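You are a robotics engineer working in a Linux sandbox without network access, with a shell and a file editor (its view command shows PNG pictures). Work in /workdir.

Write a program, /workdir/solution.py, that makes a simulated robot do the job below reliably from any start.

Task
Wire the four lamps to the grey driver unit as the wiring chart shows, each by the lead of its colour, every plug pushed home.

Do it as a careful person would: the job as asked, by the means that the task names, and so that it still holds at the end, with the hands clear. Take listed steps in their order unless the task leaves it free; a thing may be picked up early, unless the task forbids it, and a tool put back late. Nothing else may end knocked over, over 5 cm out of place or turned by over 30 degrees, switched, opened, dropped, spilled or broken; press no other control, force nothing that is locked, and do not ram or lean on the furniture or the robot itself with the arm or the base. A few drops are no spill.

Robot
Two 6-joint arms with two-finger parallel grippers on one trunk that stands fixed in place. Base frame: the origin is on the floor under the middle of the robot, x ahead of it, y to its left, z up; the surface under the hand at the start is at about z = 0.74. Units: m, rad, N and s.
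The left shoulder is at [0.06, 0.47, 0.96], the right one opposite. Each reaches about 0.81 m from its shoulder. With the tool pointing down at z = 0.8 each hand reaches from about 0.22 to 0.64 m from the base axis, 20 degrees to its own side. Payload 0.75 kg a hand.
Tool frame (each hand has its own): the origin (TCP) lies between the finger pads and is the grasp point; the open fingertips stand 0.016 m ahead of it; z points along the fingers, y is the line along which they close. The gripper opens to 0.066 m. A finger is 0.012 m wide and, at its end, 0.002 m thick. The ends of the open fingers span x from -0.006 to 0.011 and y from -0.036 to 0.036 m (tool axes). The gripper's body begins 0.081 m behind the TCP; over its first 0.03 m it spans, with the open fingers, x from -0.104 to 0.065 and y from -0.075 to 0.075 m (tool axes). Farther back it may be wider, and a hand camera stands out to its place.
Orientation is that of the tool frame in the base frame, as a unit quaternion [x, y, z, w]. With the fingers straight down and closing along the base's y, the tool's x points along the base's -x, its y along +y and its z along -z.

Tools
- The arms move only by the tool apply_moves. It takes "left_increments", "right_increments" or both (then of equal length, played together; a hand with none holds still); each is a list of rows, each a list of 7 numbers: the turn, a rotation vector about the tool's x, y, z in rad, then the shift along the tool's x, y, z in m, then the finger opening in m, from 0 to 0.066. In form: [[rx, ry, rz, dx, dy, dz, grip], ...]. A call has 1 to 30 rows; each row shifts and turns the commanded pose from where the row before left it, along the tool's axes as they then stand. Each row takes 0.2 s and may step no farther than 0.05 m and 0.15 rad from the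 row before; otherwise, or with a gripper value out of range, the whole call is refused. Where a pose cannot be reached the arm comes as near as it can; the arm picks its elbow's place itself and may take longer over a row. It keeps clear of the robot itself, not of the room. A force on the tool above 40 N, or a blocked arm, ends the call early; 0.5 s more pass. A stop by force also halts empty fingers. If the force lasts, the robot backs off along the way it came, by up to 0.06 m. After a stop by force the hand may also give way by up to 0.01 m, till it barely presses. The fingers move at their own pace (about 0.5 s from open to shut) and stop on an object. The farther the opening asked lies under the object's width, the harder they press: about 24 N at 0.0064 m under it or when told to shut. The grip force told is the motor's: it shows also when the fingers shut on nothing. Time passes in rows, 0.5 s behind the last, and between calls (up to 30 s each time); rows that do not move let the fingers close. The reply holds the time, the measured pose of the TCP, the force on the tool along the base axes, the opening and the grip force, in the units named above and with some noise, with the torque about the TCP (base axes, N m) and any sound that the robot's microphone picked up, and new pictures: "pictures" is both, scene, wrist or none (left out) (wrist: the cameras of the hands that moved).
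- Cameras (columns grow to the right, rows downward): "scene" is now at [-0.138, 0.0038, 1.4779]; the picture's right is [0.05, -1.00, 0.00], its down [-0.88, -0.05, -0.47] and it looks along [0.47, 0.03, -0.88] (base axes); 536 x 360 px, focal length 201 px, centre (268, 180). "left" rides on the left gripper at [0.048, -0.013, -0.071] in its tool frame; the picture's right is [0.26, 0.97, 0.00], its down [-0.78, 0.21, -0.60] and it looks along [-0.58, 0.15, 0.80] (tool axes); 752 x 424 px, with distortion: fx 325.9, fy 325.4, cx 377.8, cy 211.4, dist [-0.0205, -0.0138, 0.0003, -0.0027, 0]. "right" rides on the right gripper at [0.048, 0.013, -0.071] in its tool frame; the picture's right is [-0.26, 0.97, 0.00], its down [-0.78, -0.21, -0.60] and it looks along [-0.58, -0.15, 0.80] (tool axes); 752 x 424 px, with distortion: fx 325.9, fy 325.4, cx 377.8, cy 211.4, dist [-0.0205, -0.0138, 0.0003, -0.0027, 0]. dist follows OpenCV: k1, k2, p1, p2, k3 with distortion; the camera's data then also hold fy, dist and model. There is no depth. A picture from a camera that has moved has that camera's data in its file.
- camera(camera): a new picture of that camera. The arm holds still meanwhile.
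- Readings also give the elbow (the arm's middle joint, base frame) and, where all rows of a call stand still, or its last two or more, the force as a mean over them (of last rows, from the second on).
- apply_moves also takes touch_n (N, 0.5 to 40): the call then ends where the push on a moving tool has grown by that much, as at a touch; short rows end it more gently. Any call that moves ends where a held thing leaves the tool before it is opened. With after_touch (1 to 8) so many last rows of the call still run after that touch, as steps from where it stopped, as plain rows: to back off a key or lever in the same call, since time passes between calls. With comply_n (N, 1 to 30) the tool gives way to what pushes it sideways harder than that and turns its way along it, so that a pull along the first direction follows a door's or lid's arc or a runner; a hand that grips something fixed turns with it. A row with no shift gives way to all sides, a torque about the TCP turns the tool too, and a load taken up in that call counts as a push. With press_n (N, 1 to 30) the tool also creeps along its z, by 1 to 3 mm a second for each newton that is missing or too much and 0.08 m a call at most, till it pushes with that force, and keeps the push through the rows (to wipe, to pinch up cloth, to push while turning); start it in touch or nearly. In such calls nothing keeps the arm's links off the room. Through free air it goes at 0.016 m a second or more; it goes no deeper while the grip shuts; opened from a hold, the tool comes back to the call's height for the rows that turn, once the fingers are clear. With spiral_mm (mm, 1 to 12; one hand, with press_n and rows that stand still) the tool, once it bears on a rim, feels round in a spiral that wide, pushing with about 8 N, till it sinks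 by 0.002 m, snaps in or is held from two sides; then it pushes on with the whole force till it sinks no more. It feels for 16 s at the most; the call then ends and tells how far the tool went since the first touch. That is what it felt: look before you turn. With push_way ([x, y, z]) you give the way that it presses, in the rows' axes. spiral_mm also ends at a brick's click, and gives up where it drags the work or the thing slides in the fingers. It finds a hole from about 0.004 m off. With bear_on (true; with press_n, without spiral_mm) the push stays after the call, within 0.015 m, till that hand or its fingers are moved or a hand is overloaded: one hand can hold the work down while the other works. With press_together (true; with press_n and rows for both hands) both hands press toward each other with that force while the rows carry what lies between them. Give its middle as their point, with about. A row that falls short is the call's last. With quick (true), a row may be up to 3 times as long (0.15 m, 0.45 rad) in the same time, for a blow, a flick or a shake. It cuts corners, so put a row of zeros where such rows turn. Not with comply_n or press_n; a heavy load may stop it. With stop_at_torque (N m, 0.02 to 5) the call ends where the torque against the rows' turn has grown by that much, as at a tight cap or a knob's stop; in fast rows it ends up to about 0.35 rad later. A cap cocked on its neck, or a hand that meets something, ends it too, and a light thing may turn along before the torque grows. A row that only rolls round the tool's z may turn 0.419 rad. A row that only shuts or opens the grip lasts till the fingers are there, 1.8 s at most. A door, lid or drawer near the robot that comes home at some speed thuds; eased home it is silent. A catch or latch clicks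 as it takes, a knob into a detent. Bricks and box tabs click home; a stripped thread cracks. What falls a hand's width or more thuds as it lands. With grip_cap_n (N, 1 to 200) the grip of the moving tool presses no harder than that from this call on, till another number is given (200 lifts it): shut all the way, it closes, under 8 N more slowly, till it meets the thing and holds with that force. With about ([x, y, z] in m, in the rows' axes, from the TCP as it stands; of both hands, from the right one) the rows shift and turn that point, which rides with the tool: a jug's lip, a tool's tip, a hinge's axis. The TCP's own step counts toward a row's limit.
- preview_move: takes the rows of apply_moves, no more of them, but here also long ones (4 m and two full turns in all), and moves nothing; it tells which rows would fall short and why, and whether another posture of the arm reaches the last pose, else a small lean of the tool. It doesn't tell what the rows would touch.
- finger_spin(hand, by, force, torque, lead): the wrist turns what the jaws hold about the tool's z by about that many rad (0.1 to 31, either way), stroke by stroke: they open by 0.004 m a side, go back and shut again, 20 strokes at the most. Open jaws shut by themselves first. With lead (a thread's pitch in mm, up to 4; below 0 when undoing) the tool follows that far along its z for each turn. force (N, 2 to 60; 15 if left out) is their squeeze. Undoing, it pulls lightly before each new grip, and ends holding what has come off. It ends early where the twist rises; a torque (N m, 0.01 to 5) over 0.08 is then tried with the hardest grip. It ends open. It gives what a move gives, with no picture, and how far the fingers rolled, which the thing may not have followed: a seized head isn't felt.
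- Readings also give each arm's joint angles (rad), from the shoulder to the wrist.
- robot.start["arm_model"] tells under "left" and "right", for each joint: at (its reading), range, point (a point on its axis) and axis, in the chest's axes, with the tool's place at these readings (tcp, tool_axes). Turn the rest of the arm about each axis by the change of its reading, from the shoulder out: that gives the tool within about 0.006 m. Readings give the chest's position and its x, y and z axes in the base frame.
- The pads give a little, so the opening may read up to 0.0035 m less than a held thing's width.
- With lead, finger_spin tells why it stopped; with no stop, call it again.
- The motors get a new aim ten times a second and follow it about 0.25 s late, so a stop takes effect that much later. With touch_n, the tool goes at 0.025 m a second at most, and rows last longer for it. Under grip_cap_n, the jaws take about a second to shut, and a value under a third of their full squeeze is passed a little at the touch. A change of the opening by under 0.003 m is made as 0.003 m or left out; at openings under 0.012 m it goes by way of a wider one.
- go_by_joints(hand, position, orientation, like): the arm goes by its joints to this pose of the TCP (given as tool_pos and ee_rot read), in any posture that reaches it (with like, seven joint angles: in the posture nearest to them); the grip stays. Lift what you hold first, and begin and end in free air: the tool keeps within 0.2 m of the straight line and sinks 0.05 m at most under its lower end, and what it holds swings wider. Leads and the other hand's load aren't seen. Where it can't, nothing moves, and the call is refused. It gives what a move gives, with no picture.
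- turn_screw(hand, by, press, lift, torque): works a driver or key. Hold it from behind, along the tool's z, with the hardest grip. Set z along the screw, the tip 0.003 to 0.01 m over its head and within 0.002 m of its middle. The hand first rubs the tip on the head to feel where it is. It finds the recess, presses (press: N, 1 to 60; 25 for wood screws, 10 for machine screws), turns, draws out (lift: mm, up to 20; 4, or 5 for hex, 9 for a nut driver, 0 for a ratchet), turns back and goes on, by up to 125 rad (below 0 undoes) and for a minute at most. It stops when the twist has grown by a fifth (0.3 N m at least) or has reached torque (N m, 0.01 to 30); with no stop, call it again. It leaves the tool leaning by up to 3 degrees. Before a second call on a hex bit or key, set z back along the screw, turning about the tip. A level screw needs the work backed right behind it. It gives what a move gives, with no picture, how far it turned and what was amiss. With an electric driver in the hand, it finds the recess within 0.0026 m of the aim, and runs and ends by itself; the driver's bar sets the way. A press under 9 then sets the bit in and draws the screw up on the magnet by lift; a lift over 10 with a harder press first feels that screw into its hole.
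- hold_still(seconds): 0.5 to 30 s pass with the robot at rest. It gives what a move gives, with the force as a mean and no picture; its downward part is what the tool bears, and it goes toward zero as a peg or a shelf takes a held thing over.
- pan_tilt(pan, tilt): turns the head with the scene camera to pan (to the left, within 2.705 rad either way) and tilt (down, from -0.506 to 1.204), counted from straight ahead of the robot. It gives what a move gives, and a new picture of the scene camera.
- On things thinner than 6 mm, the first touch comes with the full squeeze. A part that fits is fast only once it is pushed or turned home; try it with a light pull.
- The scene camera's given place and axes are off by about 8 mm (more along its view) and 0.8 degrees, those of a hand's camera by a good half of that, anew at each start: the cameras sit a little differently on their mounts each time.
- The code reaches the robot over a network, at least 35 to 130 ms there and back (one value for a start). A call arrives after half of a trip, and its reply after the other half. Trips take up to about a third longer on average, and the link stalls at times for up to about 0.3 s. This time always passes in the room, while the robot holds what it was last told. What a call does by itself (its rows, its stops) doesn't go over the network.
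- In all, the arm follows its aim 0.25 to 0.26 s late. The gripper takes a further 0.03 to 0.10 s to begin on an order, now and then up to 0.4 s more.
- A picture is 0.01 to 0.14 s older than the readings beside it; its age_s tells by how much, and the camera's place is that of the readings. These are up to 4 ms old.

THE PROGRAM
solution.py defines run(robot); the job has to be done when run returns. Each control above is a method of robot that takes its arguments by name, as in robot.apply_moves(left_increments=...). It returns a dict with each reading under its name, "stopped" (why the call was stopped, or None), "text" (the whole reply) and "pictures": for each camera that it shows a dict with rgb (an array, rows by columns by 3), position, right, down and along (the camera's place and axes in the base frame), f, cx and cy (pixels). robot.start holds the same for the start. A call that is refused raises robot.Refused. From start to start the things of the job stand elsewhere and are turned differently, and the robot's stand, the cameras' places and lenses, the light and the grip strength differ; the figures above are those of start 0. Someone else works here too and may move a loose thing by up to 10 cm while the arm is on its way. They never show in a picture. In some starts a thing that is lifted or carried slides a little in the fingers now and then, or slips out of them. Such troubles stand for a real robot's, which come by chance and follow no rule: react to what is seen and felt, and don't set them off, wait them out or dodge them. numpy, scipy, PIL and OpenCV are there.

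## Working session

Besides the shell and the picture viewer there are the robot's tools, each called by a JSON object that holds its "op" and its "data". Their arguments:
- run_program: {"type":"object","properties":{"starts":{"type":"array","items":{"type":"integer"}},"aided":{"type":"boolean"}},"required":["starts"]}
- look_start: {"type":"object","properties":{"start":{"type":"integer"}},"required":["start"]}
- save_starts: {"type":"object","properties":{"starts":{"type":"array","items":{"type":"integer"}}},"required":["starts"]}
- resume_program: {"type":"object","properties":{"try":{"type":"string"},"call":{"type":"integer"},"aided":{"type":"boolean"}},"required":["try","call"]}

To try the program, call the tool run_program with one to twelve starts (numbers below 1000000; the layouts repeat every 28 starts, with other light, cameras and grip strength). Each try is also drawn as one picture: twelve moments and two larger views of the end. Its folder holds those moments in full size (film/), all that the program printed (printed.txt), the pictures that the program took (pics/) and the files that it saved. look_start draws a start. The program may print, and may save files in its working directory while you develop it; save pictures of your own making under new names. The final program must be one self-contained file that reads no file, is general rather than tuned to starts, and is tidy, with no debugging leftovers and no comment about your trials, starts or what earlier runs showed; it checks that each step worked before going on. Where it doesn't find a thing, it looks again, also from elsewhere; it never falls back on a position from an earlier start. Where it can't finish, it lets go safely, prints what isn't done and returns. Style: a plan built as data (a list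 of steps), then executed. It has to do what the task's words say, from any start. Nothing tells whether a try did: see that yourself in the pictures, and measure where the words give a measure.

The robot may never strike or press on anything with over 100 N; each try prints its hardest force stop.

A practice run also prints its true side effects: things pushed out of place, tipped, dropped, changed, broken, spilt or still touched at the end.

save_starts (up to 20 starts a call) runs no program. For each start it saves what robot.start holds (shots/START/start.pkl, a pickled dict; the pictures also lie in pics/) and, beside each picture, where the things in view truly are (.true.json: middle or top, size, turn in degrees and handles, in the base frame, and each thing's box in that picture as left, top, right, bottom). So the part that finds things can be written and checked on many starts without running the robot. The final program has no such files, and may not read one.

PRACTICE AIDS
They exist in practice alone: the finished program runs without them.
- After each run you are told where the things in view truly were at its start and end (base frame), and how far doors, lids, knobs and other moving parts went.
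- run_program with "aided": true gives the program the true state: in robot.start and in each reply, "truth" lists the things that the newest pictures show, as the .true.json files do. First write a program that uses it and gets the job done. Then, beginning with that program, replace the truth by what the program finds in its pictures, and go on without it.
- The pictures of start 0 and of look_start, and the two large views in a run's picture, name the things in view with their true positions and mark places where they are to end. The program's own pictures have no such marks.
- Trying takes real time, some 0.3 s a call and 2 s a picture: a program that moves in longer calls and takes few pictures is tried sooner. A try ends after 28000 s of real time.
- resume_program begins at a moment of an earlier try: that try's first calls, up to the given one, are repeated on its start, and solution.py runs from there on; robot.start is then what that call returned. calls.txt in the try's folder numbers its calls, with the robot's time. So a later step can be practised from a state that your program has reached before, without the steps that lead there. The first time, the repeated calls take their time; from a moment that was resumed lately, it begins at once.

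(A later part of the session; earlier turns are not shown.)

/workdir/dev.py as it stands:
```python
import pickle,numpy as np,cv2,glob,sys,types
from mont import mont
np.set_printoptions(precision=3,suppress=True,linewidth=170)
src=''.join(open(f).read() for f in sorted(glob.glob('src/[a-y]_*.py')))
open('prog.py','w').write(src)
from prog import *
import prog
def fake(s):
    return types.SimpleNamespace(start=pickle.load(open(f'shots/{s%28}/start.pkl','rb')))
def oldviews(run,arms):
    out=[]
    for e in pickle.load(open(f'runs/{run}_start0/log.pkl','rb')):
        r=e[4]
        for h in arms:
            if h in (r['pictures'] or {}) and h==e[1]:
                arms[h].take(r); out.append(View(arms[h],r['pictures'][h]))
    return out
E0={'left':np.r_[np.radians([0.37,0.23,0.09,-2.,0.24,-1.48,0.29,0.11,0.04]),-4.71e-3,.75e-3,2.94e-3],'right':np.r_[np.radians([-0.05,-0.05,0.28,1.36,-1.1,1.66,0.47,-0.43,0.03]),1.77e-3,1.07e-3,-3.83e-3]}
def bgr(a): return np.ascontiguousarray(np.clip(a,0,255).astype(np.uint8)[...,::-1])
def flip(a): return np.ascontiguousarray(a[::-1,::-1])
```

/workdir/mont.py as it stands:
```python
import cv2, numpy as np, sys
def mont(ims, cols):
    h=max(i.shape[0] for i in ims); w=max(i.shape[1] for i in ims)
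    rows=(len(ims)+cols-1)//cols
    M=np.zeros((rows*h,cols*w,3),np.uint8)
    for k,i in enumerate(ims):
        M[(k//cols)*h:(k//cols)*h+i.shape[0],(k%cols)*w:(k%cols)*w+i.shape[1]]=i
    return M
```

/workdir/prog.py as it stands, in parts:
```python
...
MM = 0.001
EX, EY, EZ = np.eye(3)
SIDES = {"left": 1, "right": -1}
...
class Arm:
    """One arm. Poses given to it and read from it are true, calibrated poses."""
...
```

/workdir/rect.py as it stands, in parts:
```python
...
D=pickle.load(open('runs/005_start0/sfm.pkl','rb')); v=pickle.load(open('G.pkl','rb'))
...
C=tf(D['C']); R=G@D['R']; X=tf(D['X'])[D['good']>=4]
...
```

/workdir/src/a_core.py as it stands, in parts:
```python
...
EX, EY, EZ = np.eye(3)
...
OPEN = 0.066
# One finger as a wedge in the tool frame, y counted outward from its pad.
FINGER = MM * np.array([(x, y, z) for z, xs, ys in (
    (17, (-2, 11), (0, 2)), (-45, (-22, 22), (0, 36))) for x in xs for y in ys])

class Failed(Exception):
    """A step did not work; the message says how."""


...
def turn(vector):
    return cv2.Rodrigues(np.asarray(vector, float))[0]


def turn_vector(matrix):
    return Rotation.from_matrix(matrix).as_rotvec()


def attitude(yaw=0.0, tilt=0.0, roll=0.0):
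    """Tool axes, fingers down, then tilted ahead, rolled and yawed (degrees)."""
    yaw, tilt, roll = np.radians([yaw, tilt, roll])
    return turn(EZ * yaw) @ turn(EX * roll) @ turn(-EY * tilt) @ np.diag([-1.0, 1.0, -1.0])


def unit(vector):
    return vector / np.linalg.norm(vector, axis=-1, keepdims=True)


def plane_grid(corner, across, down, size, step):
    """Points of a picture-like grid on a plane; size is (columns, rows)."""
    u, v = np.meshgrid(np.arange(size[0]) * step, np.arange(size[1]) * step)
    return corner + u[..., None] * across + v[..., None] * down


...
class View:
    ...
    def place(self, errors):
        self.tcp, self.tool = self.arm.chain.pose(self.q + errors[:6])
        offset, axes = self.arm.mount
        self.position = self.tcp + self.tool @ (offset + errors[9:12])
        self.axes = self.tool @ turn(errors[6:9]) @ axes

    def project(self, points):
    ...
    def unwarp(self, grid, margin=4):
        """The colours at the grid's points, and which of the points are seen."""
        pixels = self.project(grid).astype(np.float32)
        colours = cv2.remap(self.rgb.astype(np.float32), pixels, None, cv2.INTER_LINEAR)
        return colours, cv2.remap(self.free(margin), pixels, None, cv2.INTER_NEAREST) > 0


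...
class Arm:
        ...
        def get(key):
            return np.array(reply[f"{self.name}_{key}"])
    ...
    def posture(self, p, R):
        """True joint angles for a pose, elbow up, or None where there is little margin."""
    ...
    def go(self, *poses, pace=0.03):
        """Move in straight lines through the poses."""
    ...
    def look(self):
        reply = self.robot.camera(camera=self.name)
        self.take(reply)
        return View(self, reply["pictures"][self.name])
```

View /workdir/v/a.png

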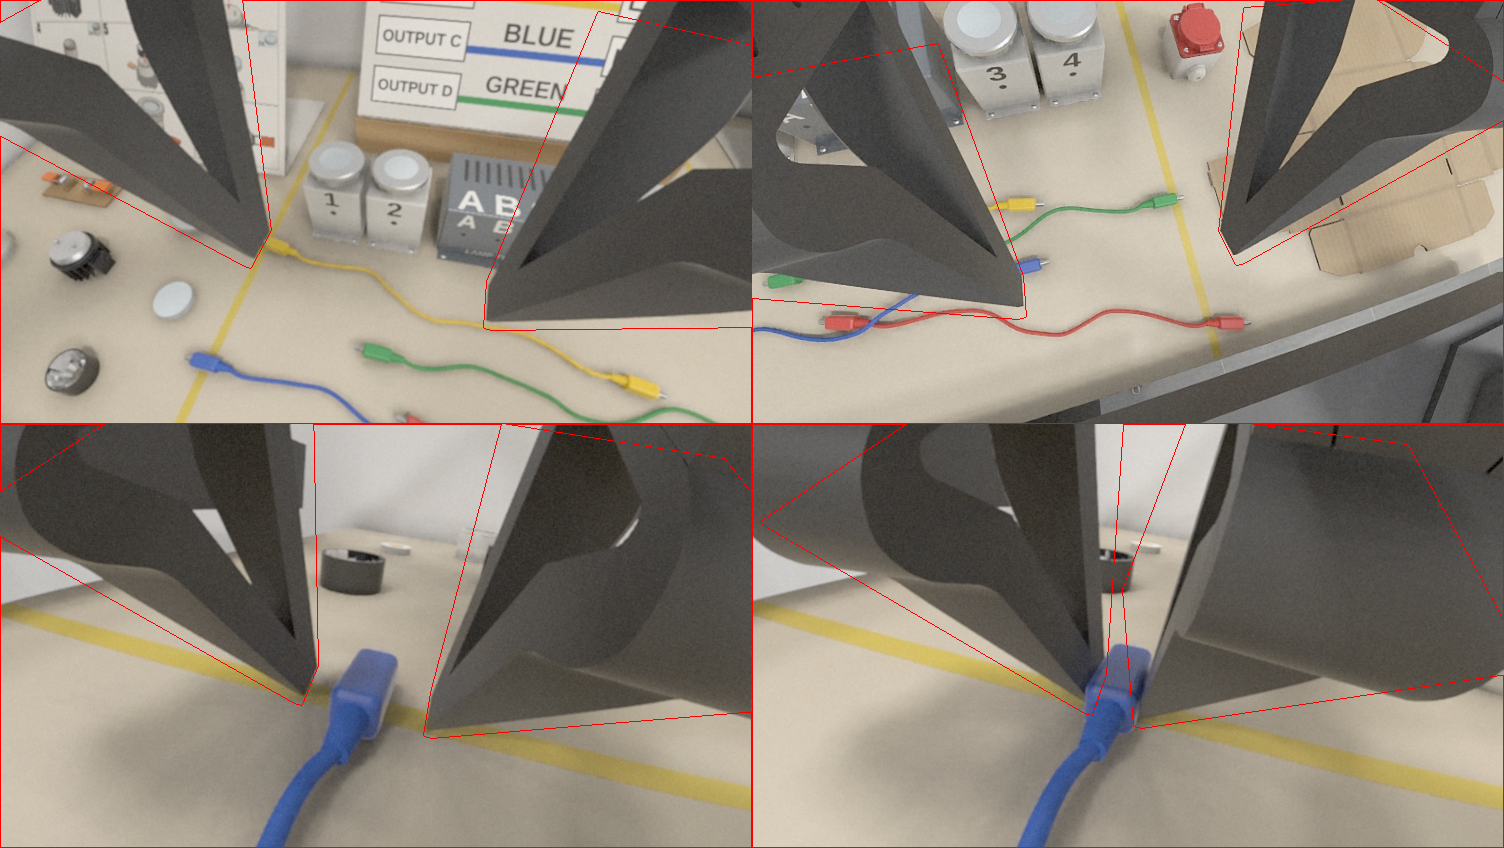

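```bash
cd /workdir && cat > t2.py <<'E'
from dev import *
rb=fake(0); A={h:Arm(rb,h) for h in SIDES}
for h in A: A[h].errors=E0[h]
V5=oldviews('005',A); V6=oldviews('006',A)
g=lambda v:cv2.GaussianBlur(v.rgb.mean(2),(0,0),1)
sets=[([v for v in V5 if v.arm.name=='left'],85),([v for v in V5 if v.arm.name=='right'],85),(V6[:4],100),([v for v in V6 if v.opening<0.02],90)]
data=[]
for vs,pc in sets:
    m=(np.percentile([g(v) for v in vs],pc,axis=0)<80).astype(np.uint8)
    m=cv2.morphologyEx(m,cv2.MORPH_OPEN,np.ones((3,3)))
    v=vs[0]
    if v.opening<0.02:
        b=v.rgb.astype(int); m[cv2.dilate(((b[...,2]-b[...,0])>12).astype(np.uint8),np.ones((5,5)))>0]=0
        near=cv2.dilate(((b[...,2]-b[...,0])>25).astype(np.uint8),np.ones((15,15)))>0
    else: near=np.zeros(m.shape,bool)
    cs=[c[:,0] for c in cv2.findContours(m,cv2.RETR_EXTERNAL,cv2.CHAIN_APPROX_NONE)[0] if len(c)>300]
    P=np.concatenate(cs)[::6]; P=P[(P[:,0]>60)&(P[:,0]<690)&(P[:,1]>2)&(P[:,1]<420)]; P=P[~near[P[:,1],P[:,0]]]
    data.append((v,P.astype(float)))
def hulls(p,v):
    F=np.array([(p[0],0,p[2]),(p[1],0,p[3]),(p[0],2,p[2]),(p[1],2,p[3]),(p[4],p[5],-50),(p[6],p[7],-50),(p[8],p[9],-50),(p[4],40,-50)])*MM
    return [cv2.convexHull(v.project(v.tcp+((F+EY*(p[10]*MM+p[11]*v.opening/2))*[1,s,1])@v.tool.T).astype(np.float32)) for s in (1,-1)]
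p0=np.array([-2,11,16,16,-20,3,20,3,20,30,2,.95])
def res(p):
    o=[]
    for v,P in data:
        H=hulls(p,v); d=np.array([max(cv2.pointPolygonTest(h,tuple(q),True) for h in H) for q in P]); o.append(np.where(d<0,d*2,np.log1p(np.abs(d)/2)*1.5))
    return np.r_[np.concatenate(o),(p-p0)*np.r_[[.5]*4,[.1]*6,.1,5]]
p=least_squares(res,p0,diff_step=1e-2,loss='soft_l1').x; print(p)
ims=[]
for v,P in data:
    im=bgr(255*(v.rgb/255.)**0.6)
    for h in hulls(p,v): cv2.polylines(im,[h.round().astype(np.int32)],True,(0,0,255))
    for q in P: cv2.circle(im,tuple(q.astype(int)),1,(0,255,0),-1)
    ims.append(flip(im))
cv2.imwrite('v/a.png',mont(ims,2))
E
python t2.py
```

```text
[  7.188  -2.22   18.786  17.379 -26.685   6.572  17.697  11.637  27.871  31.134   0.35    1.011]
```

View /workdir/v/a.png

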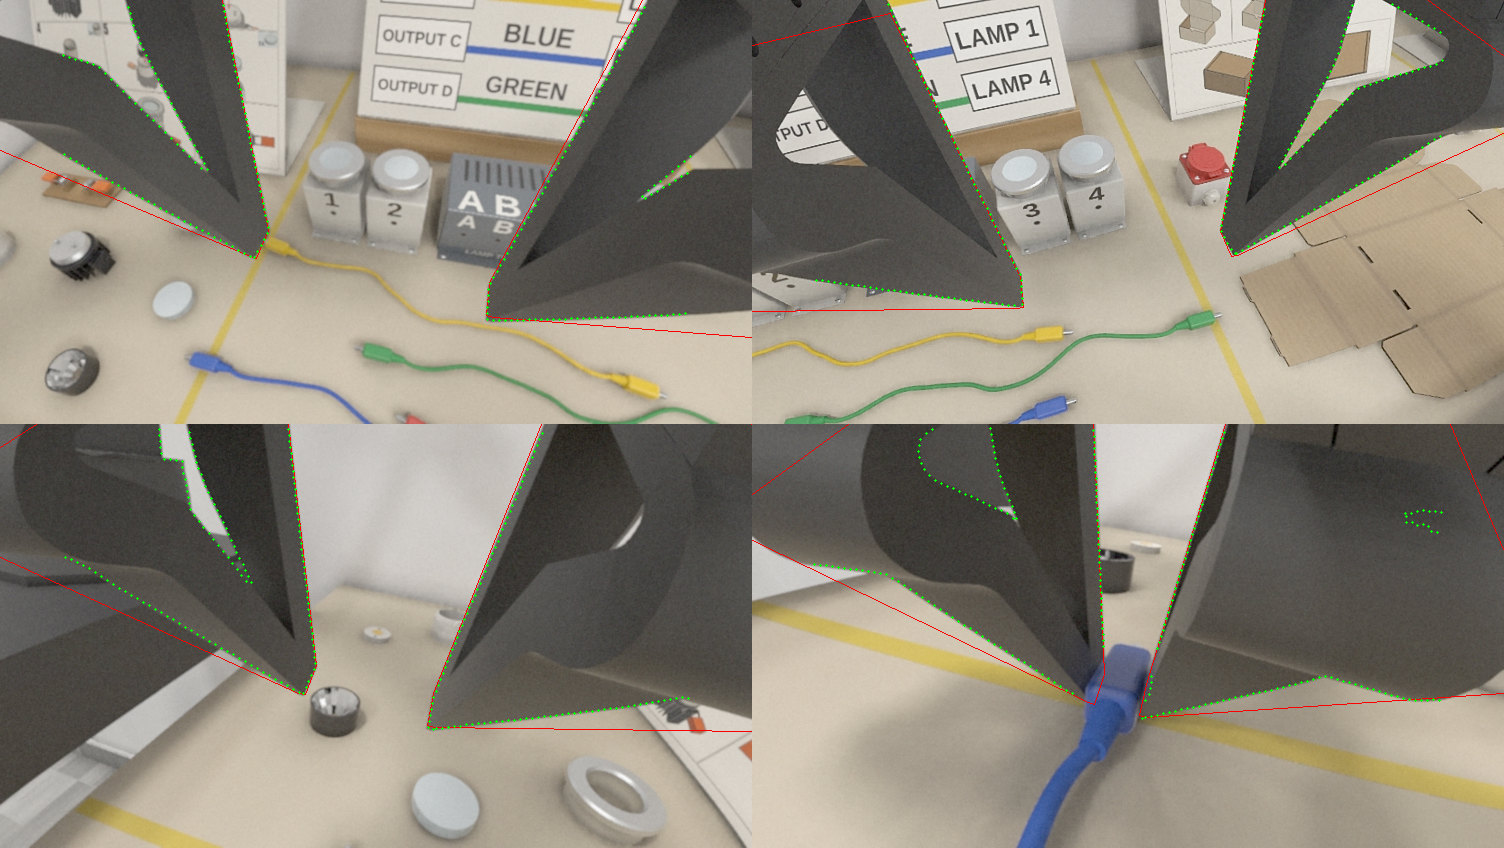

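```bash
cd /workdir && python - <<'E'
s=open('src/a_core.py').read()
a=s.index('FINGER = '); b=s.index('class Failed')
s=s[:a]+'''FINGER = MM * np.array([(7.2, 0.5, 18.8), (7.2, 2.5, 18.8), (-2.2, 0.5, 17.4), (-2.2, 2.5, 17.4),
                        (-27, 7, -50), (18, 12, -50), (28, 31, -50), (-27, 45, -50)])


'''+s[b:]
open('src/a_core.py','w').write(s)
E
cat > src/b_rig.py <<'E'


# ------------------------------------------------- the driver and the lamps

# How far each socket lies to the left of the driver's middle.
SOCKETS = {"1": 0.2, "2": 0.13, "A": 0.054, "B": 0.018,
           "C": -0.018, "D": -0.054, "3": -0.13, "4": -0.2}
SOCKET_HEIGHT = 0.040  # above the table
LABEL_RISE = 0.0225  # from a socket up to the middle of its label
TABLE_ABOUT = 0.74

# Pen strokes of the printed characters, in hundredths of their height.
STROKES = {
    "1": [[(-22, 34), (3, 44), (3, -40)], [(-23, -40), (28, -40)]],
    "2": [[(-25, 31), (-15, 42), (6, 44), (20, 37), (23, 21), (16, 6), (-17, -22), (-27, -41),
           (26, -41)]],
    "3": [[(-25, 31), (-14, 42), (12, 42), (23, 25), (12, 3), (-5, 2), (12, 1), (26, -20),
           (17, -39), (-10, -42), (-26, -29)]],
    "4": [[(17, -41), (17, 44), (9, 42), (-30, -21), (32, -21)]],
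    "A": [[(-35, -41), (-6, 42), (6, 42), (36, -41)], [(-24, -15), (24, -15)]],
    "B": [[(-33, 3), (15, 3), (31, 21), (28, 36), (11, 43), (-34, 43), (-34, -40), (15, -40),
           (35, -31), (36, -13), (16, 3)]],
    "C": [[(34, 29), (18, 41), (-7, 42), (-27, 33), (-36, 12), (-33, -20), (-19, -36), (2, -42),
           (21, -38), (34, -25)]],
    "D": [[(-34, 42), (7, 42), (29, 28), (36, 0), (27, -27), (7, -40), (-34, -41), (-34, 42)]],
}


def glyph(name, height, size, blur):
    """A character's ink, centred on a canvas of (columns, rows); all in pixels."""
    fine = 8
    canvas = np.zeros((size[1] * fine, size[0] * fine), np.uint8)
    middle = (np.array(size) * fine - 1) / 2
    for stroke in STROKES[name]:
        points = middle + np.array(stroke) * [1, -1] * height * fine / 100
        cv2.polylines(canvas, [np.round(points * 16).astype(np.int32)], False, 255,
                      round(0.18 * height * fine), cv2.LINE_AA, 4)
    ink = cv2.resize(canvas.astype(np.float32) / 255, size, interpolation=cv2.INTER_AREA)
    return cv2.GaussianBlur(ink, (0, 0), blur)


def label_picture(name, step):
    """A socket's label: dark on a lamp, light on the driver."""
    height, shade = (0.0215, -1) if name.isdigit() else (0.019, 1)
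    half = round(0.012 / step)
    return shade * glyph(name, height / step, (2 * half + 1,) * 2, max(0.7, 0.6 * MM / step))


def correlate(image, seen, template, least_seen):
    """Normalised correlation over the seen pixels; zero where too little is seen."""
    def total(a, b):
        return cv2.matchTemplate(a.astype(np.float32), b.astype(np.float32), cv2.TM_CCORR)
    image = (image - image.mean()) * seen
    ones = np.ones_like(template)
    count = np.maximum(total(seen, ones), 1)
    mean_image, mean_template = total(image, ones) / count, total(seen, template) / count
    spread_image = total(image ** 2, ones) / count - mean_image ** 2
    spread_template = total(seen, template ** 2) / count - mean_template ** 2
    shared = total(image, template) / count - mean_image * mean_template
    score = shared / np.sqrt(np.maximum(spread_image, 4) * np.maximum(spread_template, 0.01))
    return score * (count >= least_seen * template.size)


def peak(score):
    """Height and sub-pixel (column, row) of the best score; height 0 if it lies on the border."""
    row, column = np.unravel_index(score.argmax(), score.shape)
    if not (0 < row < score.shape[0] - 1 and 0 < column < score.shape[1] - 1):
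        return 0.0, np.zeros(2)
    lines = score[row, column - 1:column + 2], score[row - 1:row + 2, column]
    if min(line.min() for line in lines) <= 0:
        return 0.0, np.zeros(2)
    offset = [(a - c) / (2 * (a - 2 * b + c) - 1e-9) for a, b, c in lines]
    return float(score[row, column]), np.array([column, row]) + offset


def search_plane(view, middle, across, down, template, step, reach, least_seen=0.9):
    """Score and place of the template on a plane, within reach of where it is expected."""
    border = round(reach / step)
    size = np.array(template.shape[::-1]) + 2 * border
    half = (size - 1) / 2 * step
    colours, seen = view.unwarp(plane_grid(middle - half[0] * across - half[1] * down,
                                           across, down, size, step))
    if not seen.any():
        return 0.0, middle
    score, at = peak(correlate(colours.mean(2), seen, template, least_seen))
    return score, middle + (at[0] - border) * step * across + (at[1] - border) * step * down


class Rig:
    """The row of driver and lamps: the middle of its sockets and the way it faces."""

    def __init__(self, numbers):
        self.numbers = np.array(numbers, float)
        self.middle, self.yaw = self.numbers[:3], self.numbers[3]
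        self.inward, self.leftward, _ = turn(EZ * self.yaw).T
        self.table = self.middle[2] - SOCKET_HEIGHT

    def socket(self, name):
        return self.middle + SOCKETS[name] * self.leftward

    def label(self, name):
        return self.socket(name) + LABEL_RISE * EZ

    def mark_labels(self, view, reach):
        """Note in the view at which pixels it shows the labels."""
        view.marks = {}
        for name in SOCKETS:
            if unit(self.label(name) - view.position) @ self.inward > 0.4:
                score, at = search_plane(view, self.label(name), -self.leftward, -EZ,
                                         label_picture(name, 0.5 * MM), 0.5 * MM, reach)
                if score > 0.72:
                    view.marks[name] = view.project(at)


def spot_labels(view):
    """Search a whole picture for the row of labels; note them and return a rough Rig, or None."""
    step, width, height = 1.25 * MM, 800, 120
    templates = {name: label_picture(name, step) for name in SOCKETS}
    half, best = len(templates["A"]) // 2, (0.0,)
    for depth in np.arange(0.42, 0.61, 0.02):
        grid = plane_grid(np.array([depth, 0.5, TABLE_ABOUT + 0.14]), -EY, -EZ, (width, height), step)
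        colours, seen = view.unwarp(grid, margin=12)
        scores = {name: correlate(colours.mean(2), seen, template, 0.85)
                  for name, template in templates.items()}
        votes = {name: cv2.dilate(np.maximum(score - 0.5, 0), np.ones((5, 7)))
                 for name, score in scores.items()}
        for slope in np.linspace(-0.12, 0.12, 9):
            shifts = {name: np.round(np.array([1, slope]) * SOCKETS[name] / step) for name in SOCKETS}
            total = sum(cv2.warpAffine(votes[name], np.c_[np.eye(2), shifts[name]], votes[name].shape[::-1])
                        for name in SOCKETS)
            if total.max() > best[0]:
                best = total.max(), np.array(cv2.minMaxLoc(total)[3]), shifts, scores, grid
    if best[0] < 0.8:
        return None
    _, middle, shifts, scores, grid = best
    for name, score in scores.items():
        column, row = np.maximum(middle - shifts[name] - 4, 0).astype(int)
        window = score[row:row + 9, column:column + 9]
        if window.size and window.max() > 0.65:
            across, down = cv2.minMaxLoc(window)[3]
            view.marks[name] = view.project(grid[row + down + half, column + across + half])
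    if len(view.marks) < 3:
        view.marks = {}
        return None
    x, y, _ = grid[middle[1] + half, middle[0] + half]
    return Rig([x, y, TABLE_ABOUT + SOCKET_HEIGHT, 0.0])


def calibrate(rig, arms, views):
    """Fit the rig's place and the arms' errors to the labels marked in the views."""
    spread = np.r_[np.radians([0.3, 0.3, 0.3, 2, 2, 2, 0.5, 0.5, 0.5]), [0.003] * 3]
    scale = np.r_[0.01, 0.01, 0.002, 0.05, np.tile(spread, len(arms))]
    marked = [view for view in views if view.marks]

    def misfit(scaled):
        numbers = scaled * scale
        trial = Rig(numbers[:4])
        parts = [[(trial.table - TABLE_ABOUT) / scale[2]], scaled[3:]]
        for view in marked:
            view.place(numbers[4:].reshape(-1, 12)[arms.index(view.arm)])
            points = np.array([trial.label(name) for name in view.marks])
            noise = np.hypot(0.3, 0.08 / np.linalg.norm(points - view.position, axis=1))
            errors = (view.project(points) - list(view.marks.values())) / noise[:, None]
            parts.append((errors / (1 + (errors / 3) ** 2) ** 0.25).ravel())
        return np.concatenate(parts)

    start = np.concatenate([rig.numbers] + [arm.errors for arm in arms])
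    numbers = least_squares(misfit, start / scale, max_nfev=30, ftol=1e-4).x * scale
    for arm, errors in zip(arms, numbers[4:].reshape(-1, 12)):
        arm.errors = errors
    for view in views:
        view.place(view.arm.errors)
    return Rig(numbers[:4])
E
cat > t3.py <<'E'
from dev import *
import time
rb=fake(0); A={h:Arm(rb,h) for h in SIDES}; arms=list(A.values())
V=oldviews('005',A)
np.set_printoptions(precision=2)
def show(rig,used):
    print('rig',rig.numbers*1e3)
    for a in arms: print('  ',a.name,np.degrees(a.errors[:9]),a.errors[9:]*1e3)
    r=[(v.project(rig.label(n))-p) for v in used for n,p in v.marks.items()]; print('   n',len(r),'rms',np.sqrt(np.mean(np.square(r),0)))
used=[];rig=None
for o in (0,44):
    for j,i in enumerate((4,5,10,11,12,21,25,24)):
        v=V[o+i]; v.place(v.arm.errors); t=time.time()
        if j==0:
            r=spot_labels(v); rig=rig or r
        else: rig.mark_labels(v,0.012)
        used.append(v); t1=time.time(); rig=calibrate(rig,arms,used); print(o+i,''.join(v.marks),round(t1-t,2),round(time.time()-t1,2),rig.numbers*1e3)
for v in used: rig.mark_labels(v,0.003)
rig=calibrate(rig,arms,used); show(rig,used)
for v in V: v.place(v.arm.errors); rig.mark_labels(v,0.004)
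show(rig,V)
P0=[(v.position.copy(),v.axes.copy()) for v in V]
rig=calibrate(rig,arms,V); show(rig,V)
for n in SOCKETS:
    r=np.array([(v.project(rig.label(n))-v.marks[n])*np.linalg.norm(rig.label(n)-v.position)/326*1e3 for v in V if n in v.marks]); print(n,len(r),r.mean(0),r.std(0))
import rect
for h in SIDES:
    e=np.array([np.r_[(P0[i][0]-rect.C[i])*1e3,np.degrees(turn_vector(P0[i][1]@rect.R[i].T))] for i in range(88) if V[i].arm.name==h and rect.D['cnt'][i]>40]); print(h,np.median(e,0),1.48*np.median(np.abs(e-np.median(e,0)),0))
E
python t3.py
```

```text
4 2ABCD34 1.54 0.18 [498.81  44.41 779.91  25.02]
5 12 0.08 0.27 [501.31  44.8  780.29  25.49]
10 BCD 0.14 0.2 [501.65  42.77 780.56  12.4 ]
11 BCD4 0.16 0.32 [508.91  38.54 781.46  -0.09]
12 CD 0.14 0.24 [508.89  38.86 781.44  -0.44]
21 2 0.06 0.55 [507.03  39.98 782.18   4.04]
25 12 0.14 0.87 [506.2   39.3  780.34  11.18]
24 2 0.09 0.52 [505.96  40.22 780.9   10.77]
48 2AB34 1.19 1.15 [506.44  40.42 780.71  12.11]
49 4 0.04 1.57 [506.01  40.24 780.59  11.36]
54 BCD3 0.17 0.7 [506.    40.44 780.67  11.39]
55 2CD3 0.16 0.94 [505.49  39.41 781.28  10.24]
56 2CD 0.18 1.05 [506.09  39.61 781.43  11.55]
65 4 0.08 0.67 [505.83  39.32 781.3   11.  ]
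69 4 0.09 0.92 [504.13  38.03 781.24   6.93]
68 4 0.07 1.05 [503.95  38.23 780.83   6.42]
rig [503.99  37.47 781.57   5.66]
   left [ 0.31  0.33 -0.26 -1.9   0.4  -1.71  0.15  0.29  0.12] [-5.49  0.74  2.05]
   right [-0.19 -0.32  0.33  1.26 -1.33  1.36  0.75 -0.53  0.09] [ 2.99  0.4  -3.13]
   n 47 rms [0.64 0.49]
rig [503.99  37.47 781.57   5.66]
   left [ 0.31  0.33 -0.26 -1.9   0.4  -1.71  0.15  0.29  0.12] [-5.49  0.74  2.05]
   right [-0.19 -0.32  0.33  1.26 -1.33  1.36  0.75 -0.53  0.09] [ 2.99  0.4  -3.13]
   n 153 rms [0.84 0.66]
rig [503.25  38.59 779.87   5.86]
   left [ 0.35  0.36  0.   -2.    0.27 -1.44  0.15  0.28  0.1 ] [-5.43  0.83  1.78]
   right [-0.06 -0.17  0.34  1.3  -1.25  1.48  0.64 -0.54  0.08] [ 2.37  1.21 -2.62]
   n 153 rms [0.63 0.5 ]
1 21 [0.04 0.04] [0.23 0.32]
2 29 [0.1  0.04] [0.31 0.36]
A 12 [-0.26 -0.07] [0.5 0.3]
B 15 [-0.11 -0.03] [0.47 0.26]
C 16 [-0.07 -0.09] [0.43 0.23]
D 15 [ 0.14 -0.08] [0.47 0.5 ]
3 16 [ 0.17 -0.04] [0.36 0.33]
4 29 [-0.19  0.03] [0.34 0.31]
left [ 1.1296 -0.6462  2.5392  0.0352  0.0775 -0.0767] [0.2486 0.1911 0.1595 0.107  0.0394 0.1069]
right [-0.2576 -1.864   1.761   0.0311 -0.3732  0.1005] [0.4599 0.586  0.2315 0.0721 0.0778 0.0945]
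```

```bash
cd /workdir && df -h . | tail -1 && cat >> src/b_rig.py <<'E'


def viewpoint(arm, target, R, distance, below=0.0):
    """Tool pose from which the camera shows the target, so many degrees under its axis."""
    offset, axes = arm.mount
    _, down, along = (R @ axes).T
    ray = along * np.cos(np.radians(below)) - down * np.sin(np.radians(below))
    return target - distance * ray - R @ offset, R
E
cat > src/z_rec.py <<'E'


# ---- development recorder (not part of the final program)
import pickle as _pickle, traceback as _tb, time as _time
_OUT = open("out.txt", "w")
_REC = []
def dbg(*a):
    print(f"[{len(_REC)}]", *[np.round(x, 4) if isinstance(x, (float, np.ndarray)) else x for x in a], file=_OUT, flush=True)
class _Recorder:
    def __init__(s, robot):
        s._r = robot; s.start = robot.start; s.Refused = robot.Refused
    def __getattr__(s, name):
        def call(**kw):
            r = getattr(s._r, name)(**kw)
            slim = dict(r); slim["pictures"] = {c: {k: v for k, v in p.items() if k != "rgb"} for c, p in (r.get("pictures") or {}).items()}
            _REC.append((name, kw, slim))
            return r
        return call
_run = run
def run(robot):
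    np.set_printoptions(suppress=True, linewidth=200)
    t0 = _time.time(); c0 = _time.process_time()
    try:
        _run(_Recorder(robot))
    except Exception:
        dbg(_tb.format_exc()); print(_tb.format_exc()[-600:])
    dbg("calls", len(_REC), "real", round(_time.time() - t0), "cpu", round(_time.process_time() - c0))
    _pickle.dump((robot.start, _REC), open("rec.pkl", "wb"))
E
cat > exp1.py <<'E'


def run(robot):
    arms=[Arm(robot,h) for h in SIDES]; views=[]; rig=None
    def park(a): a.go((np.array([0.30,0.40*a.side,1.0]),attitude()))
    park(arms[1])
    for a in arms:
        s=a.side
        a.go((np.array([0.33,0.12*s,0.92]),attitude(0,20)))
        v=a.look(); r=spot_labels(v); rig=rig or r; views.append(v); rig=calibrate(rig,arms,views); dbg('first',list(v.marks),rig.numbers)
        for yaw,tilt,roll,dist,below,aim in ((0,35,0,.27,24,.08),(-35,28,0,.22,0,.02),(-45,30,0,.17,5,.14),(-10,30,-22,.15,0,.02),(0,30,0,.14,0,.16),(35,25,0,.19,0,.22),(15,20,-25,.2,8,.12),(-15,25,20,.2,0,.18),(0,0,0,.2,0,.14),(-60,35,-10,.24,20,.05),(0,35,0,.25,-12,.1),(0,42,-10,.27,24,.06)):
            y=np.clip(s*aim+0.4*rig.middle[1]-rig.middle[1],-.18,.18)
            p,R=viewpoint(a,rig.middle+y*rig.leftward+LABEL_RISE*EZ,attitude(yaw*s,tilt,roll*s),dist,below)
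            if a.posture(p,R) is None or p[0]<0.285 or p[2]<0.79: dbg('skip',yaw,tilt,roll,p); continue
            a.go((p,R)); v=a.look(); rig.mark_labels(v,0.012); views.append(v); rig=calibrate(rig,arms,views); dbg('cal',yaw,tilt,roll,p,list(v.marks),rig.numbers)
        dbg(a.name,np.degrees(a.errors[:9]),a.errors[9:])
        T={}
        for x,y,z,yaw,tilt in ((0.33,0.06,0.96,0,-15),(0.33,0.24,0.96,0,-15),(0.29,0.15,0.95,0,-35),(0.36,0.15,0.96,0,0)):
            a.go((np.array([x,s*y+0.4*rig.middle[1],z]),attitude(yaw*s,tilt))); r=robot.camera(camera=a.name); dbg('survey')
            for t in r['truth']: T[t['name'],tuple(t['centre'])]=t
        n=0
        for (name,c),t in T.items():
            if not name.endswith('plug') or n>=3: continue
            lead=[u for (m,_),u in T.items() if m==name.replace('plug','lead')]
            if not lead: continue
            c=np.array(c); e=min(lead[0]['corners'],key=lambda q:np.linalg.norm(q-c)); d=c-e; yaw=np.degrees(np.arctan2(d[1],d[0])); R=attitude(yaw,30); d=unit(d*[1,1,0])
            p=np.array([c[0],c[1],rig.table+0.017])-0.004*d
            if c[0]<0.26 or c[0]>0.42 or any(a.posture(p+EZ*h,R) is None for h in (0.02,0.14)): continue
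            n+=1
            a.go((p+EZ*0.14,R),(p+EZ*0.06-d*0.01,R)); a.look(); dbg('hover',name,c)
            a.grip=0.034; a.go((p+EZ*0.028,R)); a.look(); dbg('low',name,c); a.grip=OPEN; a.go((p+EZ*0.14,R))
        park(a)
E
cat src/a_core.py src/b_rig.py exp1.py src/z_rec.py > solution.py
```

```text
/dev/vda        252G  1.8G   80G   3% /
```

{"op": "run_program", "data": {"starts": [1,9,14], "aided": true}}

```text
start 1: the program ran to its end; ended at 4 s after 3 calls; force stops 0; side effects: none; picture: runs/012_start1/film.png
truly, at the start (base frame, m): blue lead middle [0.253, -0.011, 0.743]; blue plug middle [0.252, 0.182, 0.746], turned -135.0 degrees; blue plug middle [0.25, -0.204, 0.746], turned -53.0 degrees; red lead middle [0.303, 0.003, 0.743]; red plug middle [0.283, 0.195, 0.746], turned -124.0 degrees; red plug middle [0.318, -0.189, 0.746], turned -45.0 degrees; green lead middle [0.37, -0.145, 0.743]; green plug middle [0.355, 0.047, 0.746], turned -118.0 degrees; green plug middle [0.38, -0.338, 0.746], turned -43.0 degrees; yellow lead middle [0.429, 0.038, 0.743]; yellow plug middle [0.473, 0.225, 0.746], turned -148.0 degrees; yellow plug middle [0.38, -0.149, 0.746], turned -64.0 degrees; frosted lens middle [0.378, 0.28, 0.746], turned -90.0 degrees; socket lid middle [0.522, -0.405, 0.794], turned to -0.0 degrees (shut 0.0, open 115.0); brown mailer left inner wall middle [0.343, -0.427, 0.741], turned to 0.0 degrees (shut 90.0, open 0.0); red sample socket middle [0.518, -0.405, 0.768], turned -90.0 degrees
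truly, at the end (base frame, m): blue lead middle [0.253, -0.011, 0.743]; blue plug middle [0.252, 0.182, 0.746], turned -135.0 degrees; blue plug middle [0.25, -0.204, 0.746], turned -53.0 degrees; red lead middle [0.303, 0.003, 0.743]; red plug middle [0.283, 0.195, 0.746], turned -124.0 degrees; red plug middle [0.318, -0.189, 0.746], turned -45.0 degrees; green lead middle [0.37, -0.145, 0.743]; green plug middle [0.355, 0.047, 0.746], turned -118.0 degrees; green plug middle [0.38, -0.338, 0.746], turned -43.0 degrees; yellow lead middle [0.429, 0.038, 0.743]; yellow plug middle [0.473, 0.225, 0.746], turned -148.0 degrees; yellow plug middle [0.38, -0.149, 0.746], turned -64.0 degrees; frosted lens middle [0.378, 0.28, 0.746], turned -90.0 degrees; brown mailer left inner wall middle [0.343, -0.427, 0.741], turned to 0.0 degrees (shut 90.0, open 0.0); brown mailer left wall top middle [0.343, -0.464, 0.741], turned to 0.0 degrees (shut 90.0, open 0.0); reflector middle [0.288, 0.335, 0.75], turned -90.0 degrees
truly, parts that move: socket lid turns from 0 (shut) to 115 (open) degrees: -0 at the start, -0 to -0 on the way, -0 at the end; brown mailer left inner wall turns from 90 (shut) to 0 (open) degrees: 0 at the start, 0 to 0 on the way, 0 at the end; brown mailer left wall top turns from 90 (shut) to 0 (open) degrees: 0 at the start, 0 to 0 on the way, 0 at the end; brown mailer left outer wall turns from 90 (shut) to 0 (open) degrees: -0 at the start, -0 to -0 on the way, -0 at the end; brown mailer left front ear turns from 90 (shut) to 0 (open) degrees: -0 at the start, -0 to -0 on the way, -0 at the end
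t))
    ~~~~^^^^^^^^^^^^^^^^^^
  File "solution.py", line 418, in run
    v=a.look(); r=spot_labels(v); rig=rig or r; views.append(v); rig=calibrate(rig,arms,views); dbg('first',list(v.marks),rig.numbers)
  File "solution.py", line 226, in look
    self.take(reply)
    ~~~~~~~~~^^^^^^^
  File "solution.py", line 156, in take
    self.read = get("tool_pos"), Rotation.from_quat(get("ee_rot")).as_matrix()
                ~~~^^^^^^^^^^^^
  File "solution.py", line 155, in get
    return np.array(reply[f"{self.name}_{key}"])
                    ~~~~~^^^^^^^^^^^^^^^^^^^^^^
KeyError: 'left_tool_pos'

start 9: the program ran to its end; ended at 6 s after 3 calls; force stops 0; side effects: none; picture: runs/012_start9/film.png
truly, at the start (base frame, m): blue lead middle [0.216, 0.061, 0.743]; red lead middle [0.252, 0.187, 0.743]; red plug middle [0.286, 0.376, 0.746], turned 172.0 degrees; green lead middle [0.36, 0.223, 0.743]; green plug middle [0.395, 0.413, 0.746], turned -133.0 degrees; green plug middle [0.321, 0.034, 0.746], turned -58.0 degrees; yellow lead middle [0.45, 0.122, 0.743]; yellow plug middle [0.448, 0.314, 0.746], turned -135.0 degrees; yellow plug middle [0.447, -0.071, 0.746], turned -50.0 degrees; frosted lens middle [0.378, 0.48, 0.746], turned -90.0 degrees; bezel middle [0.488, 0.515, 0.75], turned -90.0 degrees; brown mailer left inner wall middle [0.343, -0.227, 0.741], turned to 0.0 degrees (shut 90.0, open 0.0); socket lid middle [0.522, -0.205, 0.794], turned to -0.0 degrees (shut 0.0, open 115.0); red sample socket middle [0.518, -0.205, 0.768], turned -90.0 degrees; brown mailer left wall top middle [0.343, -0.264, 0.741], turned to 0.0 degrees (shut 90.0, open 0.0); reflector middle [0.288, 0.535, 0.75], turned -90.0 degrees
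truly, at the end (base frame, m): blue lead middle [0.216, 0.061, 0.743]; red lead middle [0.252, 0.187, 0.743]; red plug middle [0.286, 0.376, 0.746], turned 172.0 degrees; green lead middle [0.36, 0.223, 0.743]; green plug middle [0.395, 0.413, 0.746], turned -133.0 degrees; green plug middle [0.321, 0.034, 0.746], turned -58.0 degrees; yellow lead middle [0.45, 0.122, 0.743]; yellow plug middle [0.448, 0.314, 0.746], turned -135.0 degrees; yellow plug middle [0.447, -0.071, 0.746], turned -50.0 degrees; brown mailer front wall middle [0.255, -0.43, 0.741], turned to 0.0 degrees (shut 90.0, open 0.0); brown mailer middle [0.343, -0.43, 0.741], turned -90.0 degrees; brown mailer left front ear middle [0.256, -0.316, 0.741], turned to -0.0 degrees (shut 90.0, open 0.0); brown mailer left outer wall middle [0.343, -0.302, 0.741], turned to -0.0 degrees (shut 90.0, open 0.0); brown mailer back wall middle [0.432, -0.43, 0.741], turned to -0.0 degrees (shut 90.0, open 0.0); brown mailer left wall top middle [0.343, -0.264, 0.741], turned to 0.0 degrees (shut 90.0, open 0.0); brown mailer right front ear middle [0.256, -0.544, 0.741], turned to -0.0 degrees (shut 90.0, open 0.0)
truly, parts that move: brown mailer left inner wall turns from 90 (shut) to 0 (open) degrees: 0 at the start, 0 to 0 on the way, 0 at the end; socket lid turns from 0 (shut) to 115 (open) degrees: -0 at the start, -0 to -0 on the way, -0 at the end; brown mailer left wall top turns from 90 (shut) to 0 (open) degrees: 0 at the start, 0 to 0 on the way, 0 at the end; brown mailer front wall turns from 90 (shut) to 0 (open) degrees: 0 at the start, 0 to 0 on the way, 0 at the end; brown mailer left front ear turns from 90 (shut) to 0 (open) degrees: -0 at the start, -0 to -0 on the way, -0 at the end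; brown mailer left outer wall turns from 90 (shut) to 0 (open) degrees: -0 at the start, -0 to -0 on the way, -0 at the end; brown mailer back wall turns from 90 (shut) to 0 (open) degrees: -0 at the start, -0 to -0 on the way, -0 at the end; brown mailer right front ear turns from 90 (shut) to 0 (open) degrees: -0 at the start, -0 to -0 on the way, -0 at the end
t))
    ~~~~^^^^^^^^^^^^^^^^^^
  File "solution.py", line 418, in run
    v=a.look(); r=spot_labels(v); rig=rig or r; views.append(v); rig=calibrate(rig,arms,views); dbg('first',list(v.marks),rig.numbers)
  File "solution.py", line 226, in look
    self.take(reply)
    ~~~~~~~~~^^^^^^^
  File "solution.py", line 156, in take
    self.read = get("tool_pos"), Rotation.from_quat(get("ee_rot")).as_matrix()
                ~~~^^^^^^^^^^^^
  File "solution.py", line 155, in get
    return np.array(reply[f"{self.name}_{key}"])
                    ~~~~~^^^^^^^^^^^^^^^^^^^^^^
KeyError: 'left_tool_pos'

start 14: the program ran to its end; ended at 4 s after 3 calls; force stops 0; side effects: none; picture: runs/012_start14/film.png
truly, at the start (base frame, m): blue lead middle [0.228, 0.003, 0.743]; blue plug middle [0.227, 0.196, 0.746], turned -136.0 degrees; blue plug middle [0.225, -0.189, 0.746], turned -53.0 degrees; red lead middle [0.331, -0.093, 0.744]; red plug middle [0.283, 0.093, 0.747], turned 105.0 degrees; red plug middle [0.373, -0.281, 0.746], turned -13.0 degrees; green lead middle [0.319, 0.064, 0.743]; green plug middle [0.366, 0.251, 0.746], turned -123.0 degrees; green plug middle [0.266, -0.122, 0.746], turned -53.0 degrees; yellow lead middle [0.46, -0.096, 0.743]; yellow plug middle [0.432, 0.094, 0.746], turned -127.0 degrees; yellow plug middle [0.483, -0.288, 0.746], turned -42.0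 degrees; socket lid middle [0.522, -0.355, 0.794], turned to -0.0 degrees (shut 0.0, open 115.0); brown mailer left inner wall middle [0.343, -0.377, 0.741], turned to 0.0 degrees (shut 90.0, open 0.0); red sample socket middle [0.518, -0.355, 0.768], turned -90.0 degrees; brown mailer left wall top middle [0.343, -0.414, 0.741], turned to 0.0 degrees (shut 90.0, open 0.0)
truly, at the end (base frame, m): blue lead middle [0.228, 0.003, 0.743]; blue plug middle [0.227, 0.196, 0.746], turned -136.0 degrees; blue plug middle [0.225, -0.189, 0.746], turned -53.0 degrees; red lead middle [0.331, -0.093, 0.744]; red plug middle [0.283, 0.093, 0.747], turned 105.0 degrees; red plug middle [0.373, -0.281, 0.746], turned -13.0 degrees; green lead middle [0.319, 0.064, 0.743]; green plug middle [0.366, 0.251, 0.746], turned -123.0 degrees; green plug middle [0.266, -0.122, 0.746], turned -53.0 degrees; yellow lead middle [0.46, -0.096, 0.743]; yellow plug middle [0.432, 0.094, 0.746], turned -127.0 degrees; yellow plug middle [0.483, -0.288, 0.746], turned -42.0 degrees; brown mailer left wall top middle [0.343, -0.414, 0.741], turned to 0.0 degrees (shut 90.0, open 0.0); brown mailer left inner wall middle [0.343, -0.377, 0.741], turned to 0.0 degrees (shut 90.0, open 0.0); brown mailer left outer wall middle [0.343, -0.452, 0.741], turned to -0.0 degrees (shut 90.0, open 0.0); brown mailer left front ear middle [0.256, -0.466, 0.741], turned to -0.0 degrees (shut 90.0, open 0.0)
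truly, parts that move: socket lid turns from 0 (shut) to 115 (open) degrees: -0 at the start, -0 to -0 on the way, -0 at the end; brown mailer left inner wall turns from 90 (shut) to 0 (open) degrees: 0 at the start, 0 to 0 on the way, 0 at the end; brown mailer left wall top turns from 90 (shut) to 0 (open) degrees: 0 at the start, 0 to 0 on the way, 0 at the end; brown mailer left outer wall turns from 90 (shut) to 0 (open) degrees: -0 at the start, -0 to -0 on the way, -0 at the end; brown mailer left front ear turns from 90 (shut) to 0 (open) degrees: -0 at the start, -0 to -0 on the way, -0 at the end
t))
    ~~~~^^^^^^^^^^^^^^^^^^
  File "solution.py", line 418, in run
    v=a.look(); r=spot_labels(v); rig=rig or r; views.append(v); rig=calibrate(rig,arms,views); dbg('first',list(v.marks),rig.numbers)
  File "solution.py", line 226, in look
    self.take(reply)
    ~~~~~~~~~^^^^^^^
  File "solution.py", line 156, in take
    self.read = get("tool_pos"), Rotation.from_quat(get("ee_rot")).as_matrix()
                ~~~^^^^^^^^^^^^
  File "solution.py", line 155, in get
    return np.array(reply[f"{self.name}_{key}"])
                    ~~~~~^^^^^^^^^^^^^^^^^^^^^^
KeyError: 'left_tool_pos'
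```

```bash
cd /workdir; ls runs; cat $(ls -d runs/* | tail -2 | head -1)/out.txt | cut -c1-170
```

```text
002_start1
004_start0
005_start0
006_start0
007_start0
008_start0
009_start0
010_start0
011_start0
012_start1
012_start14
012_start9
[3] Traceback (most recent call last):
  File "solution.py", line 464, in run
    _run(_Recorder(robot))
    ~~~~^^^^^^^^^^^^^^^^^^
  File "solution.py", line 418, in run
    v=a.look(); r=spot_labels(v); rig=rig or r; views.append(v); rig=calibrate(rig,arms,views); dbg('first',list(v.marks),rig.numbers)
  File "solution.py", line 226, in look
    self.take(reply)
    ~~~~~~~~~^^^^^^^
  File "solution.py", line 156, in take
    self.read = get("tool_pos"), Rotation.from_quat(get("ee_rot")).as_matrix()
                ~~~^^^^^^^^^^^^
  File "solution.py", line 155, in get
    return np.array(reply[f"{self.name}_{key}"])
                    ~~~~~^^^^^^^^^^^^^^^^^^^^^^
KeyError: 'left_tool_pos'

[3] calls 3 real 6 cpu 0
```

```bash
cd /workdir && python - <<'E'
s=open('src/a_core.py').read()
s=s.replace('''        reply = self.robot.camera(camera=self.name)
''','''        still = {f"{self.name}_increments": [[0.0] * 6 + [self.grip]]}
        reply = self.robot.apply_moves(**still, pictures="wrist")
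''')
open('src/a_core.py','w').write(s)
s=open('exp1.py').read()
s=s.replace("r=robot.camera(camera=a.name); dbg('survey')","r=robot.apply_moves(**{a.name+'_increments':[[0]*6+[OPEN]]},pictures='wrist'); dbg('survey')")
open('exp1.py','w').write(s)
s=open('src/z_rec.py').read()
s=s.replace("print(_tb.format_exc()[-600:])","print(_tb.format_exc()[-200:])")
open('src/z_rec.py','w').write(s)
E
cat src/a_core.py src/b_rig.py exp1.py src/z_rec.py > solution.py; rm -rf runs/012*
```

```text
(no output)
```

{"op": "run_program", "data": {"starts": [9], "aided": true}}

```text
start 9: the program ran to its end; ended at 138 s after 82 calls; force stops 0; side effects: none; picture: runs/013_start9/film.png
truly, at the start (base frame, m): blue lead middle [0.216, 0.061, 0.743]; red lead middle [0.252, 0.187, 0.743]; red plug middle [0.286, 0.376, 0.746], turned 172.0 degrees; green lead middle [0.36, 0.223, 0.743]; green plug middle [0.395, 0.413, 0.746], turned -133.0 degrees; green plug middle [0.321, 0.034, 0.746], turned -58.0 degrees; yellow lead middle [0.45, 0.122, 0.743]; yellow plug middle [0.448, 0.314, 0.746], turned -135.0 degrees; yellow plug middle [0.447, -0.071, 0.746], turned -50.0 degrees; frosted lens middle [0.378, 0.48, 0.746], turned -90.0 degrees; bezel middle [0.488, 0.515, 0.75], turned -90.0 degrees; brown mailer left inner wall middle [0.343, -0.227, 0.741], turned to 0.0 degrees (shut 90.0, open 0.0); socket lid middle [0.522, -0.205, 0.794], turned to -0.0 degrees (shut 0.0, open 115.0); red sample socket middle [0.518, -0.205, 0.768], turned -90.0 degrees; brown mailer left wall top middle [0.343, -0.264, 0.741], turned to 0.0 degrees (shut 90.0, open 0.0); reflector middle [0.288, 0.535, 0.75], turned -90.0 degrees
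truly, at the end (base frame, m): blue lead middle [0.216, 0.061, 0.743]; red lead middle [0.252, 0.187, 0.743]; red plug middle [0.286, 0.376, 0.746], turned 172.0 degrees; red plug middle [0.209, 0.001, 0.747], turned 73.0 degrees; green lead middle [0.36, 0.223, 0.743]; green plug middle [0.321, 0.034, 0.746], turned -58.0 degrees; yellow lead middle [0.45, 0.122, 0.743]; yellow plug middle [0.448, 0.314, 0.746], turned -135.0 degrees; yellow plug middle [0.447, -0.071, 0.746], turned -50.0 degrees; brown mailer middle [0.343, -0.43, 0.741], turned -90.0 degrees; brown mailer front wall middle [0.255, -0.43, 0.741], turned to 0.0 degrees (shut 90.0, open 0.0); brown mailer left front ear middle [0.256, -0.316, 0.741], turned to -0.0 degrees (shut 90.0, open 0.0); brown mailer left outer wall middle [0.343, -0.302, 0.741], turned to -0.0 degrees (shut 90.0, open 0.0); frosted lens middle [0.378, 0.48, 0.746], turned -90.0 degrees; brown mailer back wall middle [0.432, -0.43, 0.741], turned to -0.0 degrees (shut 90.0, open 0.0); reflector middle [0.288, 0.535, 0.75], turned -90.0 degrees
truly, parts that move: brown mailer left inner wall turns from 90 (shut) to 0 (open) degrees: 0 at the start, 0 to 0 on the way, 0 at the end; socket lid turns from 0 (shut) to 115 (open) degrees: -0 at the start, -0 to -0 on the way, -0 at the end; brown mailer left wall top turns from 90 (shut) to 0 (open) degrees: 0 at the start, 0 to 0 on the way, 0 at the end; brown mailer front wall turns from 90 (shut) to 0 (open) degrees: 0 at the start, 0 to 0 on the way, 0 at the end; brown mailer left front ear turns from 90 (shut) to 0 (open) degrees: -0 at the start, -0 to -0 on the way, -0 at the end; brown mailer left outer wall turns from 90 (shut) to 0 (open) degrees: -0 at the start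, -0 to -0 on the way, -0 at the end; brown mailer back wall turns from 90 (shut) to 0 (open) degrees: -0 at the start, -0 to -0 on the way, -0 at the end; brown mailer right front ear turns from 90 (shut) to 0 (open) degrees: -0 at the start, -0 to -0 on the way, -0 at the end
```

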